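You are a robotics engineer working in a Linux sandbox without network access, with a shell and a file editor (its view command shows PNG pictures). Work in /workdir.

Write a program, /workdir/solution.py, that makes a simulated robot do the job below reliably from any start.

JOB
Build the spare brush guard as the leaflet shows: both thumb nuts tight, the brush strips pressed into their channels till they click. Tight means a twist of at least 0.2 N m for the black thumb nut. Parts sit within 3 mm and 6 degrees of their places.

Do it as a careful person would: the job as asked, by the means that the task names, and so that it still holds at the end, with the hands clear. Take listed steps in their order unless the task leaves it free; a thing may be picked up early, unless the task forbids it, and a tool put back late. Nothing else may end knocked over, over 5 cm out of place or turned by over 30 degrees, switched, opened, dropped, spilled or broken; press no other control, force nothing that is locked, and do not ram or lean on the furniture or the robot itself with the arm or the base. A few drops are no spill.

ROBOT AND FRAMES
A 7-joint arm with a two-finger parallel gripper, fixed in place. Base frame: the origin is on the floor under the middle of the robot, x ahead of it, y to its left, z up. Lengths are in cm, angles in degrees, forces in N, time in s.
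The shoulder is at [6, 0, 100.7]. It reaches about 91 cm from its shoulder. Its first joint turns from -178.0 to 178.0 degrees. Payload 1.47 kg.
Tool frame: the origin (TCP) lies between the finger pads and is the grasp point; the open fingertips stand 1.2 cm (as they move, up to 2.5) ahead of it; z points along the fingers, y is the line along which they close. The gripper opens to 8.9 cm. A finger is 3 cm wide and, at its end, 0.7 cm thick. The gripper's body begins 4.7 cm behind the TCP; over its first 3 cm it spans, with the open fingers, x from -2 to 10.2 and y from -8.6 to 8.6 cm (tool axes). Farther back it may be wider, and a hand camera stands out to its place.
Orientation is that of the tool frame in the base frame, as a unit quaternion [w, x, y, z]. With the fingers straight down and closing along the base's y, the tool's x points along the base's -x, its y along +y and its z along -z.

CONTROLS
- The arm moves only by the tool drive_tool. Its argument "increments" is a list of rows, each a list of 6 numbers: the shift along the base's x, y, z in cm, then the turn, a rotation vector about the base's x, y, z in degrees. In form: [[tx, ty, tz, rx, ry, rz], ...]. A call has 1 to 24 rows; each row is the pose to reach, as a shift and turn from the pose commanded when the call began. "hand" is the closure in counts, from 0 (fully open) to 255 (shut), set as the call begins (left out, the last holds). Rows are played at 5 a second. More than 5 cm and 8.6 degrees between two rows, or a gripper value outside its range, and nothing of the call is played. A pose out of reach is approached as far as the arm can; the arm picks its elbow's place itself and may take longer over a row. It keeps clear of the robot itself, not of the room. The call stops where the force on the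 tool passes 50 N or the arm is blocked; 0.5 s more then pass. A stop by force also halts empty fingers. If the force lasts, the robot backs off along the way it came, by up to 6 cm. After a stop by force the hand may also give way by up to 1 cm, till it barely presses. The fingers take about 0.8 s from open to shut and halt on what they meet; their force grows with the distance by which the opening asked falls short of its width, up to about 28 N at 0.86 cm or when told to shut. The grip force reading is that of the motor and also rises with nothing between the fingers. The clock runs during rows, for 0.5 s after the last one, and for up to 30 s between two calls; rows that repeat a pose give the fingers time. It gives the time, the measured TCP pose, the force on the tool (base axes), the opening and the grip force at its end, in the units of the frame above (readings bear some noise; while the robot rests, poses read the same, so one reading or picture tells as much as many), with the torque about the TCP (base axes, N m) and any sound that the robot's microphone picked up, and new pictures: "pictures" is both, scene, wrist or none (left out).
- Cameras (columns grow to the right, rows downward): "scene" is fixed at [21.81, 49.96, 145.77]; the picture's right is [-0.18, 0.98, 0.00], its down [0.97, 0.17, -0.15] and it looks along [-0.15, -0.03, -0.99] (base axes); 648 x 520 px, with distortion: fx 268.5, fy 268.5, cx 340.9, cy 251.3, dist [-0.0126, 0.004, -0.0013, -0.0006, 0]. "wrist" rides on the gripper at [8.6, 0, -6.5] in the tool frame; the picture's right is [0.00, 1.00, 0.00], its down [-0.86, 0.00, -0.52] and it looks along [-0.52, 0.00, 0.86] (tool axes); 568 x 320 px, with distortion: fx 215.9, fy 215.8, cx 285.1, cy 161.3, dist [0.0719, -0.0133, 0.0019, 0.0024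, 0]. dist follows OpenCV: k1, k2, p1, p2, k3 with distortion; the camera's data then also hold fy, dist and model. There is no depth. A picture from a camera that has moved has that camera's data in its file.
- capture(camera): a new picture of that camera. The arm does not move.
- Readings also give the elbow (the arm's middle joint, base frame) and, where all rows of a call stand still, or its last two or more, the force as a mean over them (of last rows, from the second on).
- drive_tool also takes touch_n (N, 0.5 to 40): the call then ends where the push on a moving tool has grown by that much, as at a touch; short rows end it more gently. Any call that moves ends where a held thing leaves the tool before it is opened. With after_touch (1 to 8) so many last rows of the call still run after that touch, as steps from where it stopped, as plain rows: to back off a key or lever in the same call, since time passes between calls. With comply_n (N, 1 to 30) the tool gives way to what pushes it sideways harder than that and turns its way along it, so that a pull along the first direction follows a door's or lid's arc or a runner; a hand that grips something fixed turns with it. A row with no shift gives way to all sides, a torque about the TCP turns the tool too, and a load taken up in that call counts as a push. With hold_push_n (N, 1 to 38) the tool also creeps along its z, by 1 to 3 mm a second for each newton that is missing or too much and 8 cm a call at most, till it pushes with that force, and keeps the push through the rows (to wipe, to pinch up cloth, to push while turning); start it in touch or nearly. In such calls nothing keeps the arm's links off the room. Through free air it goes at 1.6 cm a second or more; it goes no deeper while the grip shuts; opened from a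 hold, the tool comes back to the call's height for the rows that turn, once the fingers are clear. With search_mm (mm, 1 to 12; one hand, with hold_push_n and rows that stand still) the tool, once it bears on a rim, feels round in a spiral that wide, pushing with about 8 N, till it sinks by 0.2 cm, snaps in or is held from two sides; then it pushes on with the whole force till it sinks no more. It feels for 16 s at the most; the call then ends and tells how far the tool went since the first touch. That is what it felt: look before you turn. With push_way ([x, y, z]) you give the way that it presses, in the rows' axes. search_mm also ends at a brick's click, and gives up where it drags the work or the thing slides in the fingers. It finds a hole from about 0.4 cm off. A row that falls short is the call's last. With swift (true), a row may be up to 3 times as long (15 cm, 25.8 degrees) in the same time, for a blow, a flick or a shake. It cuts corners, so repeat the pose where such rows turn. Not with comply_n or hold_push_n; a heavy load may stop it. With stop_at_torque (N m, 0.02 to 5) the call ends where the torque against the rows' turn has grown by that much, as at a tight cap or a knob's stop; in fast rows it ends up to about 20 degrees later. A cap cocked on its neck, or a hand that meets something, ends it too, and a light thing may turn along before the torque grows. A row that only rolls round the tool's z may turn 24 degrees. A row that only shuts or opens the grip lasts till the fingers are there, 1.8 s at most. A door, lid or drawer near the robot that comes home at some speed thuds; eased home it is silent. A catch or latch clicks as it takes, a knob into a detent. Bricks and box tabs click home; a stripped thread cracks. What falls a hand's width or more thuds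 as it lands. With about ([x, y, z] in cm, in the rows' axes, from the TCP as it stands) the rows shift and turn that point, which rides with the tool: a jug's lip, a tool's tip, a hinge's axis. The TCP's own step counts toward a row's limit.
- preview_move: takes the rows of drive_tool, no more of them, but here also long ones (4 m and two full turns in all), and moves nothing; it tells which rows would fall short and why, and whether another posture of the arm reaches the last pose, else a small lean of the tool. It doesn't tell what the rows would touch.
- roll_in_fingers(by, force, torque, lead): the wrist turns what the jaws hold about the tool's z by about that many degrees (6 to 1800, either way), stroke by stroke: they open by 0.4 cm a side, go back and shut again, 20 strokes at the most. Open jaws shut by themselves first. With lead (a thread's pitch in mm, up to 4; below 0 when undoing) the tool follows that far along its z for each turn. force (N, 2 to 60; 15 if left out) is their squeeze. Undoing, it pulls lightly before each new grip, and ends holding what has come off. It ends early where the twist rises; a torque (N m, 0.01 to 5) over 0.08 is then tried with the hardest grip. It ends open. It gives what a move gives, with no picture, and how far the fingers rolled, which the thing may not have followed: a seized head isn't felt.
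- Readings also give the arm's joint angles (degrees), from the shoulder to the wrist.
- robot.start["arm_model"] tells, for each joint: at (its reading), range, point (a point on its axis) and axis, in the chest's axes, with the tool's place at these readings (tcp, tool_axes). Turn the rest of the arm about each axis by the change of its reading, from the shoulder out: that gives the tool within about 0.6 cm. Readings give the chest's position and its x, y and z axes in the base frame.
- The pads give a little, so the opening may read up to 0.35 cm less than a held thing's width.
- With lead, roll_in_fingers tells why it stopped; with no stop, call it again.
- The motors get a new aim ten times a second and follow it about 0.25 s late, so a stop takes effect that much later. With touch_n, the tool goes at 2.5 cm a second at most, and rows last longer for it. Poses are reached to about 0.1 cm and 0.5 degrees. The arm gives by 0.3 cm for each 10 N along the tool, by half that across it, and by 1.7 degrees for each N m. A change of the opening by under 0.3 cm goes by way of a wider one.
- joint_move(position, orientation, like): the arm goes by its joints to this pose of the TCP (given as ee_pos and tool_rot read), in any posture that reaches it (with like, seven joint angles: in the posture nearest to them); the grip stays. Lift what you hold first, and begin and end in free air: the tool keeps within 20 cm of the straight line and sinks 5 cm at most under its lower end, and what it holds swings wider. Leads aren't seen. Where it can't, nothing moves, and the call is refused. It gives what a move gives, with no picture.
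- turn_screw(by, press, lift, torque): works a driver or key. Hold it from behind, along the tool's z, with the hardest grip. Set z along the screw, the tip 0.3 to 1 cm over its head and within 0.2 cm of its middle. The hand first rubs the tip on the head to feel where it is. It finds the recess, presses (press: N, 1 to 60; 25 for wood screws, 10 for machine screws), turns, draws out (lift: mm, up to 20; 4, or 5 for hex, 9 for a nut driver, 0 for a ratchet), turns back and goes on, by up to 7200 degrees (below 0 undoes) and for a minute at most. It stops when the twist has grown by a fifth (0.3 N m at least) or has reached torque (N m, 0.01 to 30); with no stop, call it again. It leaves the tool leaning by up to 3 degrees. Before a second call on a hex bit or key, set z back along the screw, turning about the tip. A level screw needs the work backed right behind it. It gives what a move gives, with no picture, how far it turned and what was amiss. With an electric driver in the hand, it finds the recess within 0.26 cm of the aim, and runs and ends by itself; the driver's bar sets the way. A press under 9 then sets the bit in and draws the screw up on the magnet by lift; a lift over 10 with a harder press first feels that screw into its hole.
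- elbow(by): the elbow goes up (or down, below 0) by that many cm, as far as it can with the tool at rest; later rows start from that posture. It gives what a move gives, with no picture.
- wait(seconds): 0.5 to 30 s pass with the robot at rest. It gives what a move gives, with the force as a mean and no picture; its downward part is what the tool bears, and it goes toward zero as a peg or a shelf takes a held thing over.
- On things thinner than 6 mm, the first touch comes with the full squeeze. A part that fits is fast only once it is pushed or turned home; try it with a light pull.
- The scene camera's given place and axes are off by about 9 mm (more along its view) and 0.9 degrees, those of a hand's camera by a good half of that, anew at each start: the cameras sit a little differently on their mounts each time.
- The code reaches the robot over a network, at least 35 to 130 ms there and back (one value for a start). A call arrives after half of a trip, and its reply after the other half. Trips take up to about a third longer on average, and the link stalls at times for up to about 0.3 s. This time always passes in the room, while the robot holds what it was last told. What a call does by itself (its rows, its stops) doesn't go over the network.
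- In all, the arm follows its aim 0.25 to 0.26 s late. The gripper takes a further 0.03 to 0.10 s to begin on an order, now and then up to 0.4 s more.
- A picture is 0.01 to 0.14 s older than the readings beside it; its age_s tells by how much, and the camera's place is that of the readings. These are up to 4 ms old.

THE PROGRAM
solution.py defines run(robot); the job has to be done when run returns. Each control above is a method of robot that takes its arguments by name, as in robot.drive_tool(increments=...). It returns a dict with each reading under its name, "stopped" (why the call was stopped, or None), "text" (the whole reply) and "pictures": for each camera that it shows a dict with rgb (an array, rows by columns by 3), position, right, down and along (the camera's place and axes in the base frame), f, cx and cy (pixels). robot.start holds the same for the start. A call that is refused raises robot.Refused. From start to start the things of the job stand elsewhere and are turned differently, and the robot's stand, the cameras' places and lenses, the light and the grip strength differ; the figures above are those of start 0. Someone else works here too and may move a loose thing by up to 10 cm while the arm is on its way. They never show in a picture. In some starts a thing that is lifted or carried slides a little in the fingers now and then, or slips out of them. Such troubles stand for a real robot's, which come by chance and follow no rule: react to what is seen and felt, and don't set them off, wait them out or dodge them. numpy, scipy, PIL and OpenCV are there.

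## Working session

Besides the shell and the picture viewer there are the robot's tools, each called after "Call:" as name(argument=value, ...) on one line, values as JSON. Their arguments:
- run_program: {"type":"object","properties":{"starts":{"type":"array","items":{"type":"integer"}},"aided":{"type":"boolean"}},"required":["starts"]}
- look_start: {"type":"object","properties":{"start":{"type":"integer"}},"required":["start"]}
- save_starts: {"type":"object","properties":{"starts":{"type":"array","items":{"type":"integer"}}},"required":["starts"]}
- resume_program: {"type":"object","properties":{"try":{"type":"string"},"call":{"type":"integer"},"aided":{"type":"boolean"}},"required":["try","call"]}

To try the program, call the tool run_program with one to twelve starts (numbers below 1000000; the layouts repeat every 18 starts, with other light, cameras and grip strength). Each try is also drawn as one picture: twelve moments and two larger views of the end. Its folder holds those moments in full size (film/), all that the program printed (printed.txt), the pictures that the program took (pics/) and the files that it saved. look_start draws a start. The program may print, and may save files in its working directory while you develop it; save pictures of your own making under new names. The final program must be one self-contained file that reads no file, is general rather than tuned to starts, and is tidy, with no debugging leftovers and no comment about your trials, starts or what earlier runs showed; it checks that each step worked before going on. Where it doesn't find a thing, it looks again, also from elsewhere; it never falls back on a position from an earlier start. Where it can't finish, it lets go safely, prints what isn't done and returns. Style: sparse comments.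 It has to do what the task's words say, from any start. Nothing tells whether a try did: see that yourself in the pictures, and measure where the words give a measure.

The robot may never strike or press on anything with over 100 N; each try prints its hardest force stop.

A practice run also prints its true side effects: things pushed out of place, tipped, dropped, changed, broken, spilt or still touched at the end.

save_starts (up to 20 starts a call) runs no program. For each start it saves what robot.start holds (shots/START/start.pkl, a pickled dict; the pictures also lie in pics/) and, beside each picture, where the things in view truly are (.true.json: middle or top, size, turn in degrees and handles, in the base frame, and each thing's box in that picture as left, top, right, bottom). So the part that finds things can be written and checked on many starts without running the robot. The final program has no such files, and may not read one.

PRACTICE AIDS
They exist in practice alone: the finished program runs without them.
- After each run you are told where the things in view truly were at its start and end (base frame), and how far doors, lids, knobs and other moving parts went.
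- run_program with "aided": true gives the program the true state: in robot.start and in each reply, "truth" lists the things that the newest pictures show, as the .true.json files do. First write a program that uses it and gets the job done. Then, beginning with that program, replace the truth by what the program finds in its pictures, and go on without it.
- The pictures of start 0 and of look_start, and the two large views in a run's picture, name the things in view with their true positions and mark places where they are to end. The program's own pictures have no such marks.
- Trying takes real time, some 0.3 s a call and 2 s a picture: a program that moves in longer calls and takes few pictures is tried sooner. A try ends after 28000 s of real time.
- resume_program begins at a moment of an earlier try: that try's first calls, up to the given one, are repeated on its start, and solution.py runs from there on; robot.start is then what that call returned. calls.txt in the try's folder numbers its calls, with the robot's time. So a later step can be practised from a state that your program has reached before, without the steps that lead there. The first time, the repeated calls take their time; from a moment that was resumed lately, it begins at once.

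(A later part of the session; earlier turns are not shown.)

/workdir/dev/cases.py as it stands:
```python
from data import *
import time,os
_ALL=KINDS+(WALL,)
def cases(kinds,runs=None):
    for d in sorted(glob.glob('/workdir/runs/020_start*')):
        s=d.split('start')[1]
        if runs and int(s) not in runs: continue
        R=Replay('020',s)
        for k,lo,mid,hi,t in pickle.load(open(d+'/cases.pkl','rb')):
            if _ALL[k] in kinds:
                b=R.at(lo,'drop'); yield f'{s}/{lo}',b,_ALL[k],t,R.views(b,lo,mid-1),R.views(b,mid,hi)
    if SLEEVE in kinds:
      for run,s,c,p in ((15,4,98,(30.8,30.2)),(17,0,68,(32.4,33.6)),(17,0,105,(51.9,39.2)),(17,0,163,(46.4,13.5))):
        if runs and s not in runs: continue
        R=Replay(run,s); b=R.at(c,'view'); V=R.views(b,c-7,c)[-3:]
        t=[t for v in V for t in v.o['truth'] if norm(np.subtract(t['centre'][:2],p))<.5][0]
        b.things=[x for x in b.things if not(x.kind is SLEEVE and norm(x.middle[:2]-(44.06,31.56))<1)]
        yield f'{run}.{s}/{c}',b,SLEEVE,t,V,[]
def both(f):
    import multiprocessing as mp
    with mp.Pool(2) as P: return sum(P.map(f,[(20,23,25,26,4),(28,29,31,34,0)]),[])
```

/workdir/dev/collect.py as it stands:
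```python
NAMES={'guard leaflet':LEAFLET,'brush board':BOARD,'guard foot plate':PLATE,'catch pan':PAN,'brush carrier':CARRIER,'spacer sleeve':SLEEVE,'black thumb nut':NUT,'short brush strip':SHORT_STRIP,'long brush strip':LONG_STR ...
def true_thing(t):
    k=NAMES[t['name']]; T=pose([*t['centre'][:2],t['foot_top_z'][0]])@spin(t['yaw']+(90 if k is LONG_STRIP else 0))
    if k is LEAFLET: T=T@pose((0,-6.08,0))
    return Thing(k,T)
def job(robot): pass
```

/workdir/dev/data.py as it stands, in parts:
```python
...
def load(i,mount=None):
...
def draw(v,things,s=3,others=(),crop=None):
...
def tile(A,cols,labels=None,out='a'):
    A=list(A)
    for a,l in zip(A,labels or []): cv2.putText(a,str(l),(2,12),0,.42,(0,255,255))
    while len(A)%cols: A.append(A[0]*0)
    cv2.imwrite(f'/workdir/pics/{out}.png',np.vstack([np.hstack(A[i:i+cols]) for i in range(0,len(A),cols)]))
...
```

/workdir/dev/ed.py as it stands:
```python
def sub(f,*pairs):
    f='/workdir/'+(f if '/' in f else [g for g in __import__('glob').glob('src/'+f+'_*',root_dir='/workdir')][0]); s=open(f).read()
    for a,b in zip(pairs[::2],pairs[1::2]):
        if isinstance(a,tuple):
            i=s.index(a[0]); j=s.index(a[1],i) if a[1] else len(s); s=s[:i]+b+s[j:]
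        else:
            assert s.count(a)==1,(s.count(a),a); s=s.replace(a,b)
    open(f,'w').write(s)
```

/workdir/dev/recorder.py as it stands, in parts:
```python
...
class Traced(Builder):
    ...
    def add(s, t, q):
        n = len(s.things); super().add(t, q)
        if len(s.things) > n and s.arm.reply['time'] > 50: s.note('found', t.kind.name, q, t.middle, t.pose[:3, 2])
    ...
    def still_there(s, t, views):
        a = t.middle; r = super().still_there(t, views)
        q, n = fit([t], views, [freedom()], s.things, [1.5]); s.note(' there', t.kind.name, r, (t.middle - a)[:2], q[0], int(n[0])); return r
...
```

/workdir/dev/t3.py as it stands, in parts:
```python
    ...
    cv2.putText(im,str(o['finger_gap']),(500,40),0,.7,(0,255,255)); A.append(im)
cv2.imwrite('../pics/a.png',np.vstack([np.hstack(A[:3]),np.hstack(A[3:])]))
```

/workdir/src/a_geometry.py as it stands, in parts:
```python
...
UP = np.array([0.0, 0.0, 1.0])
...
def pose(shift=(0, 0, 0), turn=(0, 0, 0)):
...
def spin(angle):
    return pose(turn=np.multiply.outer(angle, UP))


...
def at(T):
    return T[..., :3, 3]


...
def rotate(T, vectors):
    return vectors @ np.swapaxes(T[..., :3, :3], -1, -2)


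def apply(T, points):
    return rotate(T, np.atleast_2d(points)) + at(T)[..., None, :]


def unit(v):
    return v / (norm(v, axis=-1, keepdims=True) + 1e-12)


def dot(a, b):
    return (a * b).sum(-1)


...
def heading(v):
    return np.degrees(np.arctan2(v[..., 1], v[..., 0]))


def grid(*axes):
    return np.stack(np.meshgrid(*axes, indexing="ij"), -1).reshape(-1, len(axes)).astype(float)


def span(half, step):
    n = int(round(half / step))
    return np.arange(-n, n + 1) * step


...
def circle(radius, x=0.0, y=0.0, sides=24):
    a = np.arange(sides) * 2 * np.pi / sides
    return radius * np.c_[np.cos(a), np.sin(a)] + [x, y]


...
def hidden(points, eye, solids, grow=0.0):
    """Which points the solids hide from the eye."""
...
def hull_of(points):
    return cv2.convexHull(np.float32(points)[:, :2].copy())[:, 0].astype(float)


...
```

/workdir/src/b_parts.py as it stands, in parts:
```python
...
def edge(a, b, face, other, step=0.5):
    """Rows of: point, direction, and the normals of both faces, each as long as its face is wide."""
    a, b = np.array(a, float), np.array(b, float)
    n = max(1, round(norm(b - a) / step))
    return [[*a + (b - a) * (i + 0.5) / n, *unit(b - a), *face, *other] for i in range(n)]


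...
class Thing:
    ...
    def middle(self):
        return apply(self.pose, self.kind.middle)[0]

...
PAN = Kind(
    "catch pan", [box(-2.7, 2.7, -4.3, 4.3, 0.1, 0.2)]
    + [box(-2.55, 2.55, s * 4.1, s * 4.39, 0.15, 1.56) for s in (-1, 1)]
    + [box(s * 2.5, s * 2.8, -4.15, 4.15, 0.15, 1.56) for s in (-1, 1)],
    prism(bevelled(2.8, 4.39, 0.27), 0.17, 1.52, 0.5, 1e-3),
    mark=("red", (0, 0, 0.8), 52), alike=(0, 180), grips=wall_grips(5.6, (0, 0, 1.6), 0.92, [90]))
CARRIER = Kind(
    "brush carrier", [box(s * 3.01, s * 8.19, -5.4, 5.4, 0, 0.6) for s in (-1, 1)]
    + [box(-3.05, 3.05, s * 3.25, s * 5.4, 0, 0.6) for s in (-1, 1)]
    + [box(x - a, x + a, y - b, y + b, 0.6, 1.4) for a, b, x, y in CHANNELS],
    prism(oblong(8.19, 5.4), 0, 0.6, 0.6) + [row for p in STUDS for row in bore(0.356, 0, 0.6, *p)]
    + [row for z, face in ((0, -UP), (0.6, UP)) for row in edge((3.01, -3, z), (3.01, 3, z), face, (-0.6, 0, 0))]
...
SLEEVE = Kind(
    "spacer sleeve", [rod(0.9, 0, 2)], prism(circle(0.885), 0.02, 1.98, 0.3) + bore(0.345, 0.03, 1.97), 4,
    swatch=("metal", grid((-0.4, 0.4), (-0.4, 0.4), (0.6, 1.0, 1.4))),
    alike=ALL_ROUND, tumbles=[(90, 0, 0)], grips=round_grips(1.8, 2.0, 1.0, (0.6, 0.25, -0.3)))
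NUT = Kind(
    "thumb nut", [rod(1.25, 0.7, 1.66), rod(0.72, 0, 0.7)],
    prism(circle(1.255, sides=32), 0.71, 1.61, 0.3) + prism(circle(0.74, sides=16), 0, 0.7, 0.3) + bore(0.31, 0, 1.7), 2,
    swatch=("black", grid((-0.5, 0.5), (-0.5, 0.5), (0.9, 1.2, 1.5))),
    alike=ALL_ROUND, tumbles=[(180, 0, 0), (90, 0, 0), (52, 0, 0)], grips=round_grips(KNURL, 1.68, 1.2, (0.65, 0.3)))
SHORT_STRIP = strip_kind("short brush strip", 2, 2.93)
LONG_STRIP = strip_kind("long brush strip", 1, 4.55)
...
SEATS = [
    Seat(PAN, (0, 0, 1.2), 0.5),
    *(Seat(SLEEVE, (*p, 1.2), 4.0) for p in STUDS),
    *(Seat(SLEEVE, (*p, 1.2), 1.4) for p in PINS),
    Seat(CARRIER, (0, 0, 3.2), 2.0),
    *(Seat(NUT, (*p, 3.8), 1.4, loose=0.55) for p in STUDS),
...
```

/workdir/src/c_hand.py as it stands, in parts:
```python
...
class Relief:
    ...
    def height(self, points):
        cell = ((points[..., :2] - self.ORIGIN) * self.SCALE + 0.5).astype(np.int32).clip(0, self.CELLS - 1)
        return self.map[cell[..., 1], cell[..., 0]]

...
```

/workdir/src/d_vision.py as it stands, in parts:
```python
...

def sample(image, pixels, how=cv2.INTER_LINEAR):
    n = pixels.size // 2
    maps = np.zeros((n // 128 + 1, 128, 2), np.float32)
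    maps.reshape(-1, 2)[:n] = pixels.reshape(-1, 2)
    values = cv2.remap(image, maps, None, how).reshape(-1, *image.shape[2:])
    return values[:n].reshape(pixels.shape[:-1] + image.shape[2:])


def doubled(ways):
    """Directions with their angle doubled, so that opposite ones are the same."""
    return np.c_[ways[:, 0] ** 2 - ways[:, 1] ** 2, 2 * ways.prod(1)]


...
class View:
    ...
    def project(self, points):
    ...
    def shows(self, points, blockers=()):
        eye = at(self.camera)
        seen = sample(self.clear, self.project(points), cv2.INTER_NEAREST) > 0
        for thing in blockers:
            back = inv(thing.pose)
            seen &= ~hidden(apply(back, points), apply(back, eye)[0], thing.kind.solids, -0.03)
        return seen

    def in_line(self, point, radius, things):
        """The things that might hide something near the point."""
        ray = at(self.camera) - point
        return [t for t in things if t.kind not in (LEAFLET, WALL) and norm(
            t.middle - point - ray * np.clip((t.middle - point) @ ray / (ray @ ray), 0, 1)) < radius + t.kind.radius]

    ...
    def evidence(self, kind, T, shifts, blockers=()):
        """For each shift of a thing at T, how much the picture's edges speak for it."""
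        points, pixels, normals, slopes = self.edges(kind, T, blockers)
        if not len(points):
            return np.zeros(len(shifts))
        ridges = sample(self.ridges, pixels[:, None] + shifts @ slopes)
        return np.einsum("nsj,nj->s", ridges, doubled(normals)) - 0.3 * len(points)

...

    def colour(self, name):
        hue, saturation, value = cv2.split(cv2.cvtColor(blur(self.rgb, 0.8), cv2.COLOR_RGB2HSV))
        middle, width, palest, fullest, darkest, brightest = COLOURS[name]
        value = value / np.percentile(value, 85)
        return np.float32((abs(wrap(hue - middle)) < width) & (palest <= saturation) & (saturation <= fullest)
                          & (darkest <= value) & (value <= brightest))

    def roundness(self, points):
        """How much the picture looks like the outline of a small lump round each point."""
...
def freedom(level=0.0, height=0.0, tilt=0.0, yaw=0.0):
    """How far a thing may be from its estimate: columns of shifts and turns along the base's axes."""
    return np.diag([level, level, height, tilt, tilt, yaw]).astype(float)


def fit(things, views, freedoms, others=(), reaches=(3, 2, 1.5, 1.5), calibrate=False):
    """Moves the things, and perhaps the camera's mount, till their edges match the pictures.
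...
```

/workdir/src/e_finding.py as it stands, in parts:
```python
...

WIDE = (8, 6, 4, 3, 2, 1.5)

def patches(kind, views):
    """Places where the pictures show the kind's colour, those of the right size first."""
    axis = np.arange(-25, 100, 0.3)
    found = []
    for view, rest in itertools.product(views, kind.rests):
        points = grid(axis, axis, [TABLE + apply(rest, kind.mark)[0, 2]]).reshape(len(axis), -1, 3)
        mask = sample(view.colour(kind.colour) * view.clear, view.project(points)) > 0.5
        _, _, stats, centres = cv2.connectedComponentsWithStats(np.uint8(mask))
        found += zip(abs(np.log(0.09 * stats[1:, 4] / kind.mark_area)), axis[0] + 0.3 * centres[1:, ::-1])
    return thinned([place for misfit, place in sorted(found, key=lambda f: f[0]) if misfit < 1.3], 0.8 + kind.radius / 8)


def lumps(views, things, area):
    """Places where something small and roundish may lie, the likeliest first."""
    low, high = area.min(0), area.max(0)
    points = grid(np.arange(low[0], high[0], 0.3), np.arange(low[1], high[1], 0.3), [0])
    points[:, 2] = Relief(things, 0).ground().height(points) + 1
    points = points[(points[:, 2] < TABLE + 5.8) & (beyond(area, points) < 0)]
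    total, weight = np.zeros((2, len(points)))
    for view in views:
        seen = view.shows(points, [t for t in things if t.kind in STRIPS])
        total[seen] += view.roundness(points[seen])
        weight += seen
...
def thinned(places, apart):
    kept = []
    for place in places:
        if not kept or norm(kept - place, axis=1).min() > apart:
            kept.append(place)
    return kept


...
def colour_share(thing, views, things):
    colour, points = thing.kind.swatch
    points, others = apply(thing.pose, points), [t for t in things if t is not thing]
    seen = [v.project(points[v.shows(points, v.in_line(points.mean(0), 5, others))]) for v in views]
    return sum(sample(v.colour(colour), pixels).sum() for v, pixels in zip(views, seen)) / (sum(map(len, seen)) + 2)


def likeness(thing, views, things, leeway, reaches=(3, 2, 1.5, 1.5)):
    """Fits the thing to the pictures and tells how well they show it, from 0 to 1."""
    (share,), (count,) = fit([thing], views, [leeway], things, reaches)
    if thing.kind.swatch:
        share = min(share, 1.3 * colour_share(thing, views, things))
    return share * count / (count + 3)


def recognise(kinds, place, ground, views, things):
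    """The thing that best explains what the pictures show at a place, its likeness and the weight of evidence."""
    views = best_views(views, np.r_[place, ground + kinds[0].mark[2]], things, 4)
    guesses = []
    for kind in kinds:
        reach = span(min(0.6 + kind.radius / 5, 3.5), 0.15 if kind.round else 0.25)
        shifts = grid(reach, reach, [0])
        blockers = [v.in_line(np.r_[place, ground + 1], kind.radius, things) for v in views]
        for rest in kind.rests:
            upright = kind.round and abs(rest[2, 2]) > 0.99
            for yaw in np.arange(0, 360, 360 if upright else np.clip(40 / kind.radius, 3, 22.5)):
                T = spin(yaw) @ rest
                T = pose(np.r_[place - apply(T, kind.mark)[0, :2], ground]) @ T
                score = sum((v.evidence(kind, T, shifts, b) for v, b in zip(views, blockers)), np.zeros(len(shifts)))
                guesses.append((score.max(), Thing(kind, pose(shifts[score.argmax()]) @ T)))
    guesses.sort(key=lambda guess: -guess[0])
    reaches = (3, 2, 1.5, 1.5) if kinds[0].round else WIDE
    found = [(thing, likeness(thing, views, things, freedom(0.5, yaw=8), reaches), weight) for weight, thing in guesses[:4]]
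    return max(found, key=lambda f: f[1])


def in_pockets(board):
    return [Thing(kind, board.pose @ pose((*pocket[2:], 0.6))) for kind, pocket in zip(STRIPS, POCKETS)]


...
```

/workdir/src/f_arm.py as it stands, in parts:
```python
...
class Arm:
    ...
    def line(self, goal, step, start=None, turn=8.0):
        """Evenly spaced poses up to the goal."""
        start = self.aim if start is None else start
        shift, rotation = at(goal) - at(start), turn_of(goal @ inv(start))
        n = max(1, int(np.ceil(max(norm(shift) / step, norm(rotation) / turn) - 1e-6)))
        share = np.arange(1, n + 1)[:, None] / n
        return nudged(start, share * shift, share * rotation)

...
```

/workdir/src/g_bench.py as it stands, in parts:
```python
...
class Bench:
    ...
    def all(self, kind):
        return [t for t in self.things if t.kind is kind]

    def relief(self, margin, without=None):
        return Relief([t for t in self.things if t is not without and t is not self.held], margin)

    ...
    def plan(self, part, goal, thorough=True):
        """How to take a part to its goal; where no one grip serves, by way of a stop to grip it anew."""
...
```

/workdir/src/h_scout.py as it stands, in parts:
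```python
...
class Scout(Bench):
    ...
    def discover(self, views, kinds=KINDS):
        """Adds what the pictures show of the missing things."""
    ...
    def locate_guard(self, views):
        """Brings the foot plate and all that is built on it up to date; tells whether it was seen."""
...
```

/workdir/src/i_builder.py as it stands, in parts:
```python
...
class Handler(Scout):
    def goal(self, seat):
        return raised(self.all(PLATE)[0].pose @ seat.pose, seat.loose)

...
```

```bash
cd /workdir/dev && python - <<'E'
from ed import sub
sub('e','''    score = total / (weight + 0.7)
    return thinned(points[np.argsort(-score)[:min(3000, (score > 0.17).sum())], :2], 1.4)''','''    return thinned(points[np.argsort(-total / (weight + 0.7))[:1500], :2], 1.4)''')
E
cat > t18.py <<'E'
from cases import *
def work(runs):
    res=[]
    for name,b,k,t,V,C in cases([SLEEVE,NUT],runs):
        ground = b.relief(0).ground()
        pl = lumps(V, b.things, hull_of((b.area[:, None] + circle(13)).reshape(-1, 2)))
        pl=[p for p in pl if all(norm(x.middle[:2]-p)>1.6 for x in b.things if x.kind.round)]
        for i,p in enumerate(pl[:8]):
            th,q,w=recognise([SLEEVE,NUT],p,ground.height(p),V,b.things); e=norm(th.middle-t['centre'])
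            P=np.r_[p,ground.height(p)+1][None]; r=[v.roundness(P)[0] for v in V if v.shows(P)[0]]; r=sum(r)/(len(r)+.7)
            (sh,),(n,)=fit([th],V,[freedom()],b.things,[1.5]); col=colour_share(th,V,b.things)
            tilt=np.degrees(np.arccos(th.pose[2,2])); d=dict(name=name,k=k.name[-3:],tilt=int(t['tilt']),i=i,true=norm(p-t['centre'][:2])<1,got=th.kind.name[-3:],gt=int(tilt),e=e,q=q,sh=sh,col=col,n=int(n),w=w,r=r,at=th.middle)
            if d['true'] and C:
                th2,q2,w2=recognise([SLEEVE,NUT],p,ground.height(p),V+C[1:3],b.things); d.update(e2=norm(th2.middle-t['centre']),q2=q2,w2=w2,da=np.degrees(np.arccos(min(1,abs(th2.pose[:3,2]@th.pose[:3,2])))))
            res.append(d)
    return res
if __name__=='__main__':
  res=both(work)
  f=lambda d:print(' '.join(f'{k}={v:.2f}' if isinstance(v,(float,np.floating)) else str(v) for k,v in d.items() if k!='true' and (k!='at' or not d['true'])))
  for d in res:
    if d['true'] and (d['q']<.72 or d['e']>.2 or d.get('da',0)>4): f(d)
  print()
  for d in res:
    if not d['true'] and d['e']>1.5 and d['q']>.47 and d['w']>0: f(d)
E
time python t18.py
```

```text
20/96 eve 88 1 eve 89 e=0.12 q=0.66 sh=0.67 col=0.95 150 w=20.89 r=0.37 e2=0.09 q2=0.73 w2=40.09 da=0.26
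23/53 eve 90 1 nut 51 e=0.50 q=0.38 sh=0.34 col=0.30 178 w=32.26 r=0.50 e2=0.02 q2=0.56 w2=42.77 da=88.95
23/75 eve 90 1 eve 89 e=0.55 q=0.63 sh=0.63 col=0.95 158 w=35.70 r=0.50 e2=0.10 q2=0.66 w2=44.54 da=2.42
25/97 eve 90 0 eve 89 e=0.10 q=0.62 sh=0.64 col=0.95 138 w=25.04 r=0.44 e2=0.05 q2=0.65 w2=29.51 da=1.01
25/143 eve 90 1 eve 89 e=0.41 q=0.63 sh=0.64 col=0.95 152 w=31.54 r=0.46 e2=0.02 q2=0.70 w2=41.69 da=1.21
26/74 eve 90 0 eve 89 e=0.47 q=0.68 sh=0.70 col=0.95 148 w=33.76 r=0.48 e2=0.08 q2=0.71 w2=39.56 da=1.87
15.4/98 eve 90 0 nut 52 e=0.54 q=0.24 sh=0.45 col=0.19 186 w=39.99 r=0.48
28/73 eve 90 0 eve 89 e=0.71 q=0.49 sh=0.50 col=0.95 133 w=14.22 r=0.43 e2=0.49 q2=0.38 w2=20.71 da=85.74
28/96 eve 90 0 eve 89 e=0.11 q=0.59 sh=0.63 col=0.95 161 w=49.60 r=0.51 e2=0.10 q2=0.64 w2=66.92 da=1.59
29/99 eve 90 0 eve 89 e=0.07 q=0.59 sh=0.60 col=0.95 138 w=36.07 r=0.51 e2=0.06 q2=0.65 w2=39.65 da=4.08
31/30 eve 90 0 nut 89 e=0.55 q=0.39 sh=0.39 col=0.70 213 w=39.28 r=0.50 e2=0.05 q2=0.65 w2=46.40 da=82.85
31/75 eve 90 0 nut 52 e=0.72 q=0.44 sh=0.48 col=0.35 204 w=32.39 r=0.47 e2=0.07 q2=0.59 w2=31.30 da=73.38
31/119 nut 65 0 nut 0 e=0.45 q=0.58 sh=0.59 col=0.95 138 w=41.49 r=0.58 e2=0.13 q2=0.53 w2=51.99 da=52.00
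31/141 eve 17 0 eve 0 e=0.41 q=0.75 sh=0.78 col=0.94 160 w=73.74 r=0.55 e2=0.40 q2=0.60 w2=87.60 da=0.00
34/107 eve 90 1 nut 89 e=0.55 q=0.36 sh=0.46 col=0.28 203 w=41.87 r=0.49 e2=0.51 q2=0.38 w2=34.88 da=6.62
17.0/68 eve 90 0 eve 89 e=0.50 q=0.51 sh=0.54 col=0.95 160 w=19.89 r=0.39
17.0/105 eve 90 0 nut 52 e=0.71 q=0.49 sh=0.51 col=0.47 208 w=36.64 r=0.50

20/118 nut 180 2 nut 89 e=34.62 q=0.49 sh=0.52 col=0.79 64 w=6.05 r=0.33 [62.8  47.68 75.25]
20/118 nut 180 5 eve 89 e=26.46 q=0.54 sh=0.52 col=0.86 50 w=6.93 r=0.30 [34.47 68.02 76.9 ]
20/140 eve 90 5 eve 89 e=34.52 q=0.48 sh=0.52 col=0.86 23 w=3.50 r=0.30 [18.49 69.01 74.9 ]
20/140 eve 90 6 eve 89 e=32.43 q=0.49 sh=0.44 col=0.86 50 w=3.29 r=0.29 [19.49 67.   76.3 ]
23/30 eve 0 5 nut 89 e=18.55 q=0.63 sh=0.66 col=0.77 96 w=14.19 r=0.29 [52.9  35.31 76.45]
23/30 eve 0 6 nut 89 e=18.66 q=0.52 sh=0.55 col=0.86 101 w=10.59 r=0.28 [56.43 38.92 76.45]
23/53 eve 90 0 nut 0 e=6.29 q=0.98 sh=1.00 col=0.95 150 w=88.33 r=0.70 [30.51 37.02 74.83]
23/75 eve 90 0 nut 0 e=14.60 q=0.95 sh=0.97 col=0.95 149 w=90.28 r=0.68 [30.51 37.02 74.83]
23/75 eve 90 3 eve 89 e=38.01 q=0.55 sh=0.57 col=0.86 35 w=11.44 r=0.36 [25.48 65.44 76.3 ]
23/101 eve 0 7 nut 89 e=9.09 q=0.51 sh=0.50 col=0.57 197 w=9.02 r=0.26 [70.61 39.11 77.25]
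25/30 eve 0 7 eve 0 e=16.03 q=0.56 sh=0.58 col=0.46 86 w=10.90 r=0.30 [45.89 27.87 76.2 ]
25/52 nut 0 5 nut 89 e=22.44 q=0.51 sh=0.54 col=0.74 97 w=24.88 r=0.30 [49.37 31.83 76.45]
25/75 eve 180 2 nut 89 e=28.83 q=0.57 sh=0.61 col=0.77 117 w=16.16 r=0.31 [45.68 27.95 76.45]
25/75 eve 180 7 eve 89 e=28.80 q=0.50 sh=0.49 col=0.54 110 w=11.81 r=0.28 [48.3  32.16 76.1 ]
25/97 eve 90 6 eve 89 e=33.94 q=0.57 sh=0.62 col=0.86 50 w=13.96 r=0.28 [62.63 14.15 74.9 ]
25/143 eve 90 0 nut 89 e=3.68 q=0.73 sh=0.74 col=0.92 118 w=31.13 r=0.52 [59.17 29.45 75.25]
26/30 eve 0 7 eve 89 e=15.97 q=0.48 sh=0.41 col=0.92 88 w=16.55 r=0.26 [36.13 32.7  76.1 ]
26/96 eve 180 1 eve 89 e=7.41 q=0.48 sh=0.49 col=0.64 142 w=11.41 r=0.30 [46.04 30.89 76.1 ]
26/141 eve 90 7 eve 89 e=9.74 q=0.48 sh=0.50 col=0.84 119 w=1.99 r=0.30 [46.1  31.08 76.1 ]
28/29 eve 0 6 eve 89 e=35.18 q=0.56 sh=0.63 col=0.50 19 w=4.80 r=0.30 [65.38 49.32 74.9 ]
28/51 nut 90 2 eve 89 e=42.24 q=0.67 sh=0.71 col=0.83 42 w=15.21 r=0.30 [65.01 51.7  74.9 ]
28/96 eve 90 2 nut 89 e=15.36 q=0.51 sh=0.57 col=0.41 107 w=7.86 r=0.32 [42.36 38.66 76.45]
29/78 nut 0 3 eve 89 e=9.39 q=0.49 sh=0.49 col=0.92 81 w=4.29 r=0.29 [49.97 38.98 76.05]
31/97 eve 0 4 eve 89 e=22.82 q=0.62 sh=0.64 col=0.62 87 w=14.08 r=0.29 [42.83 26.12 76.1 ]
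31/97 eve 0 5 nut 51 e=26.03 q=0.56 sh=0.57 col=0.76 56 w=5.54 r=0.29 [32.82 56.04 78.08]
31/119 nut 65 4 eve 89 e=41.76 q=0.49 sh=0.55 col=0.82 56 w=9.13 r=0.29 [65.75 34.88 74.9 ]
31/141 eve 17 3 eve 89 e=24.55 q=0.49 sh=0.53 col=0.86 38 w=6.57 r=0.32 [33.84 54.07 77.9 ]
31/141 eve 17 4 nut 89 e=32.35 q=0.49 sh=0.49 col=0.74 67 w=7.30 r=0.31 [63.17 35.15 75.25]
34/57 eve 180 7 nut 89 e=26.39 q=0.65 sh=0.68 col=0.86 93 w=10.43 r=0.29 [43.5  26.57 76.45]
34/81 eve 0 4 eve 89 e=11.75 q=0.55 sh=0.53 col=0.92 73 w=12.74 r=0.29 [44.5  37.28 76.04]
34/107 eve 90 0 nut 0 e=24.86 q=0.90 sh=0.92 col=0.92 113 w=55.77 r=0.51 [60.48 12.11 74.83]
17.0/68 eve 90 1 nut 52 e=36.49 q=0.53 sh=0.67 col=0.43 64 w=6.52 r=0.34 [67.56 43.35 75.08]
17.0/68 eve 90 7 eve 89 e=11.85 q=0.59 sh=0.66 col=0.47 97 w=14.66 r=0.29 [44.06 31.56 75.45]
17.0/105 eve 90 1 eve 89 e=19.71 q=0.58 sh=0.59 col=0.95 136 w=25.82 r=0.42 [32.95 33.78 74.9 ]
17.0/163 eve 90 2 eve 89 e=27.07 q=0.50 sh=0.56 col=0.86 59 w=12.11 r=0.27 [51.83 40.01 74.9 ]
17.0/163 eve 90 4 eve 89 e=27.07 q=0.53 sh=0.53 col=0.86 59 w=7.30 r=0.26 [51.82 40.02 74.9 ]
real	0m46.584s
user	1m31.386s
sys	0m0.638s
```

```bash
cd /workdir/dev && cat > t19.py <<'E'
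from cases import *
im=np.full((900,1400,3),255,np.uint8); k=0; AX={}
for name,b,kind,t,V,C in cases([SLEEVE]):
    if not 80<t['tilt']<100: continue
    c=np.array(t['centre']); best=None
    for yaw in range(0,180,3):
        a=spin(yaw)[:3,0]; s=0
        for v in V+C:
            P=c+grid(span(.5,.25),span(.5,.25),[0])+unit(at(v.camera)-c)*.8; d=unit(v.project(P+.1*a)-v.project(P)); s-=dot(sample(v.ridges,v.project(P)),doubled(d)).mean()
        if best is None or s>best[0]: best=(s,yaw)
    AX[name]=best[1]; a=spin(best[1])[:3,0]; u=np.cross(UP,a); ox,oy=k%5*280+140,k//5*220+200; k+=1
    cv2.line(im,(ox,oy),(ox,oy-190),(0,0,0)); cv2.putText(im,f'{name} {best[0]/len(V+C):.2f}',(ox-130,oy-175),0,.45,(0,0,0))
    for i,v in enumerate(V+C):
        e=unit(at(v.camera)-c); pv=np.arctan2(e@u,e[2]); x=np.linspace(-1.5,1.5,61); side=np.cos(pv)*u-np.sin(pv)*UP
        P=c+x[:,None]*side+.7*(np.sin(pv)*u+np.cos(pv)*UP)
        if not v.shows(P).all(): continue
        I=sample(v.rgb,v.project(P)).mean(1); x=x+.9*np.sin(pv/2)
        cv2.polylines(im,[np.int32(np.c_[ox+x*80,oy-I*.75])],False,(255,0,0) if i<3 else (0,0,255))
cv2.imwrite('../pics/a.png',im); pickle.dump(AX,open('../data/axes.pkl','wb'))
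E
python t19.py
```

```text
(no output)
```

View /workdir/pics/a.png

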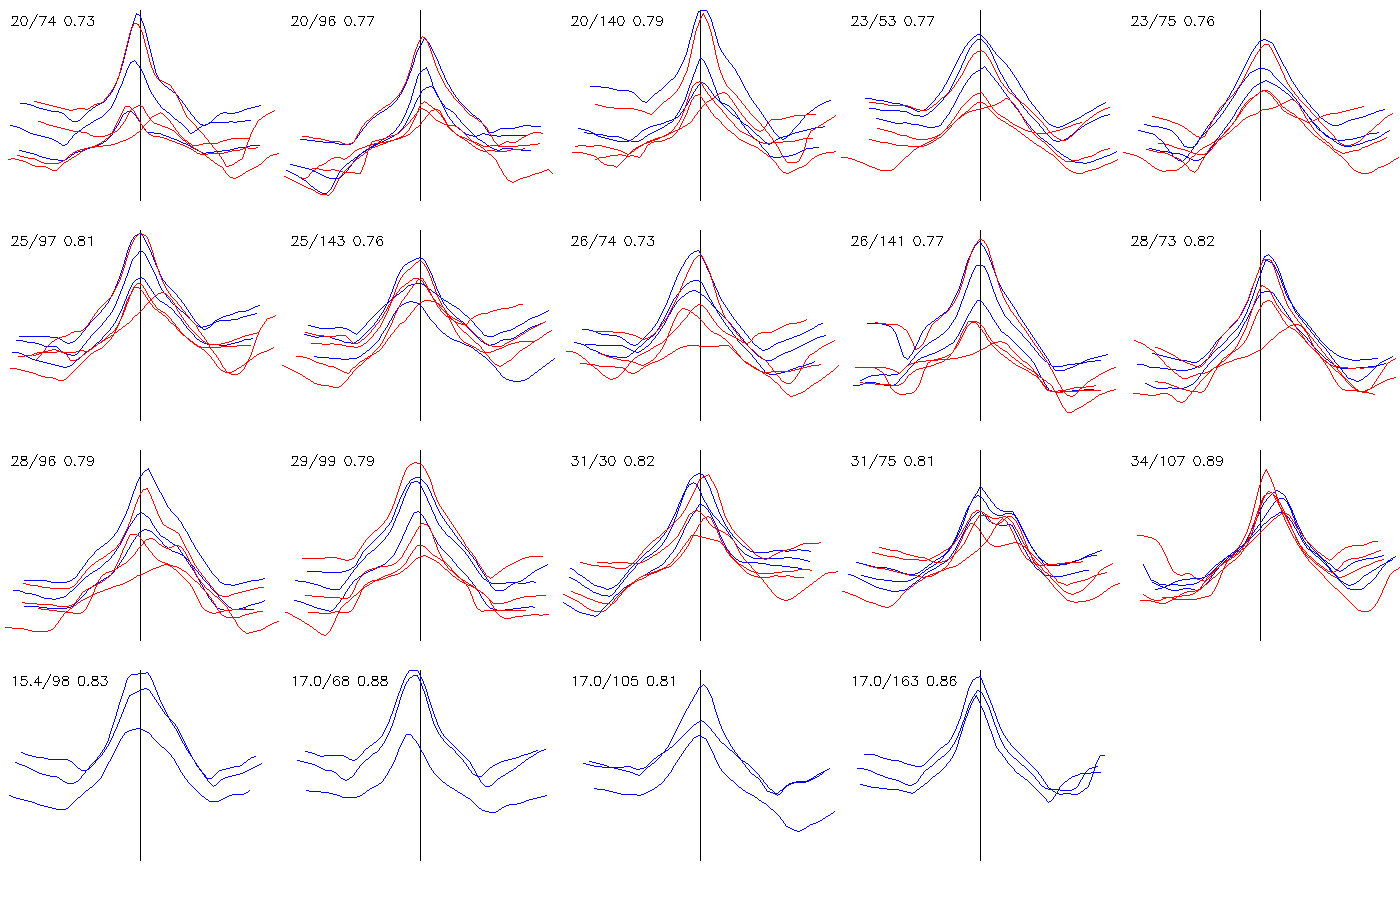

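```bash
cd /workdir/dev && python - <<'E'
from ed import sub
sub('b','''def fingertip(gap):''','''def gleam(eye, light):
    """The flanks of the bright streak along a lying sleeve."""
    streak = 0.9 * unit(unit(eye * [1, 1, 0]) + unit(light * [1, 1, 0]))
    return [row for p in rotate(spin(np.array(GLEAM)), streak) for row in edge(p, p + 2 * UP, 9 * p, 9 * p, GSTEP)]


GLEAM, GSTEP = (-18, 18), 0.25


def fingertip(gap):''')
sub('d','''        rows = rows[~hidden(rows[:, :3], eye, kind.solids, -0.06)]
''','''        rows = rows[~hidden(rows[:, :3], eye, kind.solids, -0.06)]
        if kind is SLEEVE and abs(T[2, 2]) < 0.5:
            rows = np.vstack([rows, gleam(eye, T[2, :3])])
''')
E
cat > t20.py <<'E'
from cases import *
import data
AX=pickle.load(open('../data/axes.pkl','rb'))
CS=[]
for name,b,k,t,V,C in cases([SLEEVE]):
    if name in AX:
        pl = np.array(lumps(V, b.things, hull_of(circle(4,*t['centre'][:2])))); p=pl[norm(pl-t['centre'][:2],axis=1).argmin()]
        CS.append((name,b,t,V,C,p,b.relief(0).ground().height(p)))
print('lump err',np.array([norm(c[5]-c[2]['centre'][:2]) for c in CS]))
def test(par):
    data.GLEAM,data.GSTEP=par; R=[];S=[]
    for name,b,t,V,C,p,g in CS:
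        th,q,w=recognise([SLEEVE,NUT],p,g,V,b.things); a=spin(AX[name])[:3,0]
        f=lambda th,q:(th.kind is SLEEVE,norm((th.middle-t['centre'])[:2]),np.degrees(np.arccos(min(1,abs(th.pose[:3,2]@a)))),q)
        R.append(f(th,q)+(w,))
        for i,v in enumerate(C):
            th=Thing(SLEEVE,pose(t['centre']+.2*spin(70*i)[:3,0])@spin(AX[name]+90)@pose(turn=(90,0,0))@pose(-SLEEVE.middle))
            if not v.shows(th.middle[None],b.things[2:])[0]: continue
            ok=b.still_there(th,[v]); S.append(f(th,likeness(th,[v],b.things,freedom(),[1.5]) if ok else 0))
    R=np.array(R);S=np.array(S)
    return f'{par} kinds {R[:,0].sum()}/{len(R)}\n e {np.sort(R[:,1])[-7:]} a {np.sort(R[:,2])[-5:]} q {np.sort(R[:,3])[:6]} w {np.sort(R[:,4])[:4]}\n single n{len(S)} e {np.sort(S[:,1])[-7:]} a {np.sort(S[:,2])[-4:]} q {np.sort(S[:,3])[:12]}'
if __name__=='__main__':
  import multiprocessing as mp
  with mp.Pool(2) as P:
    for r in P.map(test,eval(sys.argv[1])): print(r)
E
python t20.py "[((-18,18),.25),((-14,14),.25),((-24,24),.25),((-18,18),.15),((-18,18),2)]"
```

```text
lump err [0.22 0.28 0.41 0.45 0.22 0.22 0.22 0.22 0.22 0.41 0.14 0.22 0.28 0.22 0.41 0.22 0.14 0.64 0.14]
((-18, 18), 0.25) kinds 19.0/19
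 e [0.17 0.2  0.2  0.43 0.48 0.51 0.62] a [2.13 2.37 2.97 3.43 6.48] q [0.48 0.51 0.52 0.53 0.54 0.55] w [31.81 34.95 35.44 37.53]
 single n60 e [0.2  0.2  0.2  0.24 0.36 0.37 0.42] a [3.08 3.11 3.55 3.75] q [0.   0.   0.   0.   0.   0.   0.   0.   0.   0.48 0.49 0.51]
((-14, 14), 0.25) kinds 19.0/19
 e [0.22 0.4  0.42 0.47 0.49 0.5  0.53] a [2.4  2.45 2.91 3.59 3.59] q [0.47 0.52 0.56 0.59 0.6  0.62] w [23.32 32.5  36.87 41.8 ]
 single n60 e [0.2  0.2  0.28 0.3  0.4  0.45 0.46] a [3.01 3.13 3.73 4.17] q [0.   0.   0.   0.   0.43 0.48 0.49 0.49 0.51 0.51 0.53 0.54]
((-24, 24), 0.25) kinds 19.0/19
 e [0.14 0.15 0.16 0.17 0.21 0.22 0.27] a [ 3.51  5.22  8.06  9.43 11.72] q [0.51 0.51 0.51 0.53 0.53 0.54] w [18.65 23.43 34.75 35.36]
 single n60 e [0.21 0.23 0.24 0.24 0.26 0.26 0.4 ] a [2.88 3.21 3.28 4.78] q [0.   0.   0.   0.   0.47 0.51 0.51 0.51 0.51 0.52 0.54 0.54]
((-18, 18), 0.15) kinds 19.0/19
 e [0.38 0.39 0.42 0.48 0.5  0.53 0.59] a [2.26 2.31 3.45 3.52 5.05] q [0.49 0.52 0.53 0.53 0.55 0.55] w [42.18 45.21 47.92 55.81]
 single n60 e [0.28 0.3  0.35 0.37 0.38 0.42 0.47] a [2.92 3.12 3.85 4.24] q [0.   0.   0.   0.   0.   0.   0.   0.   0.   0.48 0.48 0.48]
((-18, 18), 2) kinds 17.0/19
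 e [0.46 0.47 0.51 0.51 0.54 0.57 0.69] a [ 3.86  3.95 11.96 81.02 83.95] q [0.38 0.41 0.49 0.53 0.53 0.53] w [18.43 21.28 28.14 28.75]
 single n60 e [0.2  0.22 0.23 0.24 0.35 0.42 0.58] a [3.08 3.4  4.68 5.22] q [0.   0.51 0.51 0.51 0.52 0.52 0.53 0.53 0.53 0.53 0.53 0.54]
```

```bash
cd /workdir/dev && python - <<'E'
from ed import sub
sub('b',('def gleam(eye, light):','def fingertip(gap):'),'')
sub('d','''        if kind is SLEEVE and abs(T[2, 2]) < 0.5:
            rows = np.vstack([rows, gleam(eye, T[2, :3])])
''','','''    def colour(self, name):''','''    def gleam(self, poses):
        """For each pose of a lying sleeve, how well the picture shows the bright streak along it."""
        eyes = apply(inv(poses), at(self.camera))[:, 0]
        streaks = heading(unit(eyes[:, :2]) + unit(poses[:, 2, :2]))
        angle, along = grid(ANG, ALO).T
        pattern = np.exp(-abs(angle) / DEC) * (abs(along) < 1)
        points = apply(poses @ spin(streaks), np.c_[0.9 * spin(angle)[:, :2, 0], 1 + along])
        seen = sample(self.rgb, self.project(points)).min(-1)
        return seen @ (pattern - pattern.mean()) / (len(pattern) * pattern.std() * (seen.std(1) + 1))

    def colour(self, name):''','def sample(image','ANG,ALO,DEC=(0,-20,20,-48,48),(-1.2,-.8,-.3,.3,.8,1.2),25\ndef sample(image')
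sub('e','''def likeness(thing,''','''def match_gleam(sleeve, views, things):
    """A lying sleeve has a faint outline, so it is fitted by the streak of light on it."""
    others = [t for t in things if t is not sleeve]
    ends = apply(sleeve.pose, [(0, 0, 0.2), (0, 0, 1.8)]) + 0.8 * UP
    views = [v for v in views if v.shows(ends, v.in_line(sleeve.middle, 1.5, others)).all()]
    if not views:
        return 0.0
    for shifts, turns in ((span(0.8, 0.2), span(90, 15)), (span(0.2, 0.05), span(9, 3))):
        moves = grid(shifts, shifts, turns)
        poses = pose(sleeve.middle + moves * (1 - UP), moves * UP) @ pose(-sleeve.middle) @ sleeve.pose
        scores = np.mean([view.gleam(poses) for view in views], 0)
        sleeve.pose = poses[scores.argmax()]
    return scores.max() ** 3


def likeness(thing,''','''    (share,), (count,) = fit([thing], views, [leeway], things, reaches)
''','''    if thing.kind is SLEEVE and abs(thing.pose[2, 2]) < 0.5:
        return match_gleam(thing, views, things)
    (share,), (count,) = fit([thing], views, [leeway], things, reaches)
''',('    guesses = []\n','def in_pockets'),'''    found = []
    for kind in kinds:
        reach = span(min(0.6 + kind.radius / 5, 3.5), 0.15 if kind.round else 0.25)
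        shifts = grid(reach, reach, [0])
        blockers = [v.in_line(np.r_[place, ground + 1], kind.radius, things) for v in views]
        for rest in kind.rests:
            guesses, upright = [], kind.round and abs(rest[2, 2]) > 0.99
            for yaw in np.arange(0, 360, 360 if upright else np.clip(40 / kind.radius, 3, 22.5)):
                T = spin(yaw) @ rest
                T = pose(np.r_[place - apply(T, kind.mark)[0, :2], ground]) @ T
                score = sum((v.evidence(kind, T, shifts, b) for v, b in zip(views, blockers)), np.zeros(len(shifts)))
                guesses.append((score.max(), Thing(kind, pose(shifts[score.argmax()]) @ T)))
            for weight, thing in sorted(guesses, key=lambda guess: -guess[0])[:2 if kind.round else 4]:
                score = likeness(thing, views, things, freedom(0.5, yaw=8), NARROW if kind.round else WIDE)
                found.append((thing, score, weight))
    return max(found, key=lambda f: f[1])


''','WIDE = (8, 6, 4, 3, 2, 1.5)','NARROW, WIDE = (3, 2, 1.5, 1.5), (8, 6, 4, 3, 2, 1.5)','reaches=(3, 2, 1.5, 1.5)','reaches=NARROW')
E
sed -i 's/data.GLEAM,data.GSTEP=par/data.ANG,data.ALO,data.DEC=par/' t20.py
python t20.py "[((0,-20,20,-48,48),(-1.2,-.8,-.3,.3,.8,1.2),25),((0,-20,20,-48,48),(-1.2,-.8,-.3,.3,.8,1.2),35),((-6,6,-25,25,-55,55),(-1.15,-.85,-.3,.3,.85,1.15),35),((0,-12,12,-30,30,-50,50),(-1.15,-.85,-.5,0,.5,.85,1.15),35)]"
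```

```text
lump err [0.22 0.28 0.41 0.45 0.22 0.22 0.22 0.22 0.22 0.41 0.14 0.22 0.28 0.22 0.41 0.22 0.14 0.64 0.14]
((0, -20, 20, -48, 48), (-1.2, -0.8, -0.3, 0.3, 0.8, 1.2), 25) kinds 19.0/19
 e [0.11 0.11 0.14 0.14 0.14 0.15 0.21] a [1.5 3.  3.  4.5 4.5] q [0.6  0.67 0.69 0.69 0.72 0.73] w [14.47 22.73 23.68 24.15]
 single n60 e [0.21 0.27 0.28 0.28 0.29 0.33 0.37] a [6. 6. 6. 9.] q [0.   0.   0.   0.   0.   0.   0.51 0.53 0.54 0.55 0.55 0.57]
((0, -20, 20, -48, 48), (-1.2, -0.8, -0.3, 0.3, 0.8, 1.2), 35) kinds 19.0/19
 e [0.11 0.11 0.11 0.11 0.11 0.15 0.22] a [3.  3.  4.5 4.5 4.5] q [0.63 0.64 0.67 0.69 0.71 0.72] w [14.47 22.73 23.68 24.15]
 single n60 e [0.2  0.23 0.24 0.27 0.27 0.29 0.34] a [6. 6. 6. 9.] q [0.   0.   0.   0.   0.   0.   0.53 0.55 0.55 0.55 0.56 0.56]
((-6, 6, -25, 25, -55, 55), (-1.15, -0.85, -0.3, 0.3, 0.85, 1.15), 35) kinds 19.0/19
 e [0.1  0.1  0.11 0.11 0.11 0.16 0.22] a [3.  4.5 4.5 4.5 4.5] q [0.64 0.66 0.66 0.68 0.7  0.73] w [14.47 22.73 23.68 24.15]
 single n60 e [0.2  0.2  0.2  0.23 0.28 0.3  0.33] a [6. 6. 9. 9.] q [0.   0.   0.   0.   0.   0.49 0.54 0.55 0.55 0.55 0.57 0.58]
((0, -12, 12, -30, 30, -50, 50), (-1.15, -0.85, -0.5, 0, 0.5, 0.85, 1.15), 35) kinds 19.0/19
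 e [0.1  0.1  0.11 0.11 0.11 0.11 0.22] a [3.  3.  4.5 4.5 4.5] q [0.66 0.67 0.68 0.71 0.72 0.72] w [14.47 22.73 23.68 24.15]
 single n60 e [0.2  0.2  0.24 0.24 0.28 0.3  0.33] a [3. 6. 6. 6.] q [0.   0.   0.   0.   0.   0.51 0.56 0.56 0.57 0.57 0.58 0.59]
```

```bash
cd /workdir/dev && python - <<'E'
from ed import sub
sub('d','ANG,ALO,DEC=(0,-20,20,-48,48),(-1.2,-.8,-.3,.3,.8,1.2),25\n','','grid(ANG, ALO).T','grid((-50, -30, -12, 0, 12, 30, 50), (-1.15, -0.85, -0.5, 0, 0.5, 0.85, 1.15)).T','/ DEC','/ 35')
E
sed -i "s/d\['q'\]>.47 and d\['w'\]>0/d['q']>.55/; s/d\['q'\]<.72/d['q']<.7/; s/d.get('da',0)>4/d.get('da',0)>7/" t18.py; python t18.py
```

```text
/workdir/dev/t18.py:12: RuntimeWarning: invalid value encountered in arccos
  tilt=np.degrees(np.arccos(th.pose[2,2])); d=dict(name=name,k=k.name[-3:],tilt=int(t['tilt']),i=i,true=norm(p-t['centre'][:2])<1,got=th.kind.name[-3:],gt=int(tilt),e=e,q=q,sh=sh,col=col,n=int(n),w=w,r=r,at=th.middle)
/workdir/dev/t18.py:12: RuntimeWarning: invalid value encountered in arccos
  tilt=np.degrees(np.arccos(th.pose[2,2])); d=dict(name=name,k=k.name[-3:],tilt=int(t['tilt']),i=i,true=norm(p-t['centre'][:2])<1,got=th.kind.name[-3:],gt=int(tilt),e=e,q=q,sh=sh,col=col,n=int(n),w=w,r=r,at=th.middle)
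multiprocessing.pool.RemoteTraceback: 
"""
Traceback (most recent call last):
  File "/workdir/dev/t18.py", line 12, in work
    tilt=np.degrees(np.arccos(th.pose[2,2])); d=dict(name=name,k=k.name[-3:],tilt=int(t['tilt']),i=i,true=norm(p-t['centre'][:2])<1,got=th.kind.name[-3:],gt=int(tilt),e=e,q=q,sh=sh,col=col,n=int(n),w=w,r=r,at=th.middle)
                                                                                                                                                             ~~~^^^^^^
ValueError: cannot convert float NaN to integer
"""

The above exception was the direct cause of the following exception:

Traceback (most recent call last):
  File "/workdir/dev/t18.py", line 18, in <module>
    res=both(work)
  File "/workdir/dev/cases.py", line 21, in both
    with mp.Pool(2) as P: return sum(P.map(f,[(20,23,25,26,4),(28,29,31,34,0)]),[])
                                     ~~~~~^^^^^^^^^^^^^^^^^^^^^^^^^^^^^^^^^^^^^
ValueError: cannot convert float NaN to integer
```

```bash
cd /workdir/dev && sed -i "s/np.arccos(th.pose\[2,2\])/np.arccos(th.pose[2,2].clip(-1,1))/" t18.py; python t18.py 2>&1 | tail -40
```

```text
25/143 eve 90 1 eve 89 e=0.09 q=0.66 sh=0.77 col=0.94 143 w=31.54 r=0.46 e2=0.04 q2=0.63 w2=41.69 da=3.00
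31/119 nut 65 0 nut 0 e=0.45 q=0.58 sh=0.59 col=0.95 138 w=41.49 r=0.58 e2=0.13 q2=0.53 w2=51.99 da=52.00
31/141 eve 17 0 eve 0 e=0.41 q=0.75 sh=0.78 col=0.94 160 w=73.74 r=0.55 e2=0.40 q2=0.60 w2=87.60 da=0.00
34/107 eve 90 1 eve 89 e=0.25 q=0.71 sh=0.54 col=0.95 170 w=21.44 r=0.49 e2=0.25 q2=0.68 w2=30.71 da=3.00
17.0/68 eve 90 0 eve 89 e=0.08 q=0.67 sh=0.67 col=0.95 160 w=19.89 r=0.39
17.0/105 eve 90 0 eve 89 e=0.04 q=0.68 sh=0.71 col=0.95 136 w=27.40 r=0.50

23/30 eve 0 5 nut 89 e=18.55 q=0.63 sh=0.66 col=0.77 96 w=14.19 r=0.29 [52.9  35.31 76.45]
23/53 eve 90 0 nut 0 e=6.29 q=0.98 sh=1.00 col=0.95 150 w=88.33 r=0.70 [30.51 37.02 74.83]
23/75 eve 90 0 nut 0 e=14.60 q=0.95 sh=0.97 col=0.95 149 w=90.28 r=0.68 [30.51 37.02 74.83]
25/30 eve 0 7 eve 0 e=16.03 q=0.56 sh=0.58 col=0.46 86 w=10.90 r=0.30 [45.89 27.87 76.2 ]
25/75 eve 180 2 nut 89 e=28.83 q=0.57 sh=0.61 col=0.77 117 w=16.16 r=0.31 [45.68 27.95 76.45]
25/143 eve 90 0 nut 89 e=3.68 q=0.73 sh=0.74 col=0.92 118 w=31.13 r=0.52 [59.17 29.45 75.25]
28/29 eve 0 6 nut 51 e=34.27 q=0.64 sh=0.93 col=0.60 14 w=2.93 r=0.30 [64.58 48.85 75.08]
28/51 nut 90 2 nut 89 e=41.53 q=0.61 sh=0.59 col=0.82 51 w=17.69 r=0.30 [64.34 51.45 75.25]
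31/97 eve 0 4 nut 89 e=23.56 q=0.61 sh=0.61 col=0.60 109 w=4.63 r=0.29 [43.31 25.27 76.45]
31/97 eve 0 5 nut 51 e=26.03 q=0.56 sh=0.57 col=0.76 56 w=5.54 r=0.29 [32.82 56.04 78.08]
31/97 eve 0 7 nut 179 e=34.36 q=0.59 sh=0.59 col=0.60 61 w=6.63 r=0.27 [52.12 18.23 75.38]
34/57 eve 180 7 nut 89 e=26.39 q=0.65 sh=0.68 col=0.86 93 w=10.43 r=0.29 [43.5  26.57 76.45]
34/107 eve 90 0 nut 0 e=24.86 q=0.90 sh=0.92 col=0.92 113 w=55.77 r=0.51 [60.48 12.11 74.83]
17.0/68 eve 90 7 nut 89 e=11.98 q=0.57 sh=0.60 col=0.68 115 w=3.74 r=0.29 [44.11 31.28 75.8 ]
17.0/105 eve 90 1 eve 89 e=20.22 q=0.66 sh=0.70 col=0.95 136 w=25.82 r=0.42 [32.48 33.58 74.9 ]
```

```bash
cd /workdir/dev && cat > t21.py <<'E'
from cases import *
KK={'big':[PAN,CARRIER],'strip':[LONG_STRIP,SHORT_STRIP]}[sys.argv[1]]
def work(runs):
    res=[]
    for name,b,k,t,V,C in cases(KK,runs):
        n=len(b.things); t0=time.time(); log=[]; add=b.add
        b.add=lambda th,q:(log.append((th,q)),add(th,q))
        b.locate_guard(V); b.discover(V,[k]); new=b.things[n:]
        txt=f"{name} {k.name[:7]} tilt {t['tilt']:.0f} z {t['foot_top_z']} {time.time()-t0:.0f}s: "
        for th,q in log:
            e=norm(th.middle-t['centre'])
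            if e<3 or th in new: txt+=f"{'TOOK' if th in new else ''} q{q:.2f} e{e:.2f} tilt{np.degrees(np.arccos(th.pose[2,2].clip(-1,1))):.0f} | "
        for th in new:
            p=b.plan(th,b.goal([s for s in SEATS if s.kind is k][0])); txt+=f' plan {p.cost:.0f}'
        near=sorted([th for th,q in log],key=lambda th:norm(th.middle-t['centre']))[:1]
        ims=[]
        for v in (V[0],V[1]):
            im=draw(v,near,1.8,b.things); c=(v.project(np.array(t['centre']))+.5)*1.8; W=280 if k in(PAN,CARRIER) else 175; H=220 if W>200 else 170; ims.append(cv2.warpAffine(im,np.array([[1,0,W//2-int(c[0])],[0,1,H//2-int(c[1])]],float),(W,H)))
        res.append((name,txt,ims))
    return res
res=both(work)
for r in res: print(r[1])
if sys.argv[1]=='big': tile([r[2][1] for r in res],5,[r[0] for r in res])
else: tile([i for r in res for i in r[2]],8,[x for r in res for x in (r[0],'')])
E
python t21.py big
```

```text
20/204 brush c tilt 3 z [76.6, 78.9] 1s:  q0.39 e1.95 tilt0 | 
23/167 catch p tilt 12 z [74.0, 77.5] 0s: TOOK q0.71 e0.89 tilt0 |  plan inf
23/189 brush c tilt 12 z [75.0, 79.5] 1s:  q0.47 e1.34 tilt0 | 
25/214 catch p tilt 29 z [74.0, 78.1] 0s: TOOK q0.64 e1.29 tilt0 |  plan inf
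25/236 brush c tilt 8 z [75.4, 79.1] 1s:  q0.56 e1.15 tilt0 | 
26/190 brush c tilt 22 z [75.2, 81.8] 1s:  q0.38 e1.13 tilt0 | 
28/204 catch p tilt 16 z [74.0, 78.0] 0s: TOOK q0.69 e1.18 tilt0 |  plan inf
28/226 brush c tilt 17 z [75.0, 79.8] 1s:  q0.52 e1.59 tilt0 | 
29/165 catch p tilt 0 z [75.6, 77.2] 0s: TOOK q0.74 e0.49 tilt0 |  plan 3
29/187 brush c tilt 0 z [74.0, 75.4] 1s: TOOK q0.75 e0.04 tilt0 |  plan 0
31/206 brush c tilt 15 z [74.0, 78.6] 1s: TOOK q0.57 e1.60 tilt0 |  plan 3
34/180 catch p tilt 0 z [75.6, 77.2] 0s: TOOK q0.65 e0.47 tilt0 |  plan 0
34/202 brush c tilt 22 z [74.0, 79.4] 1s:  q0.33 e0.59 tilt0 | 
```

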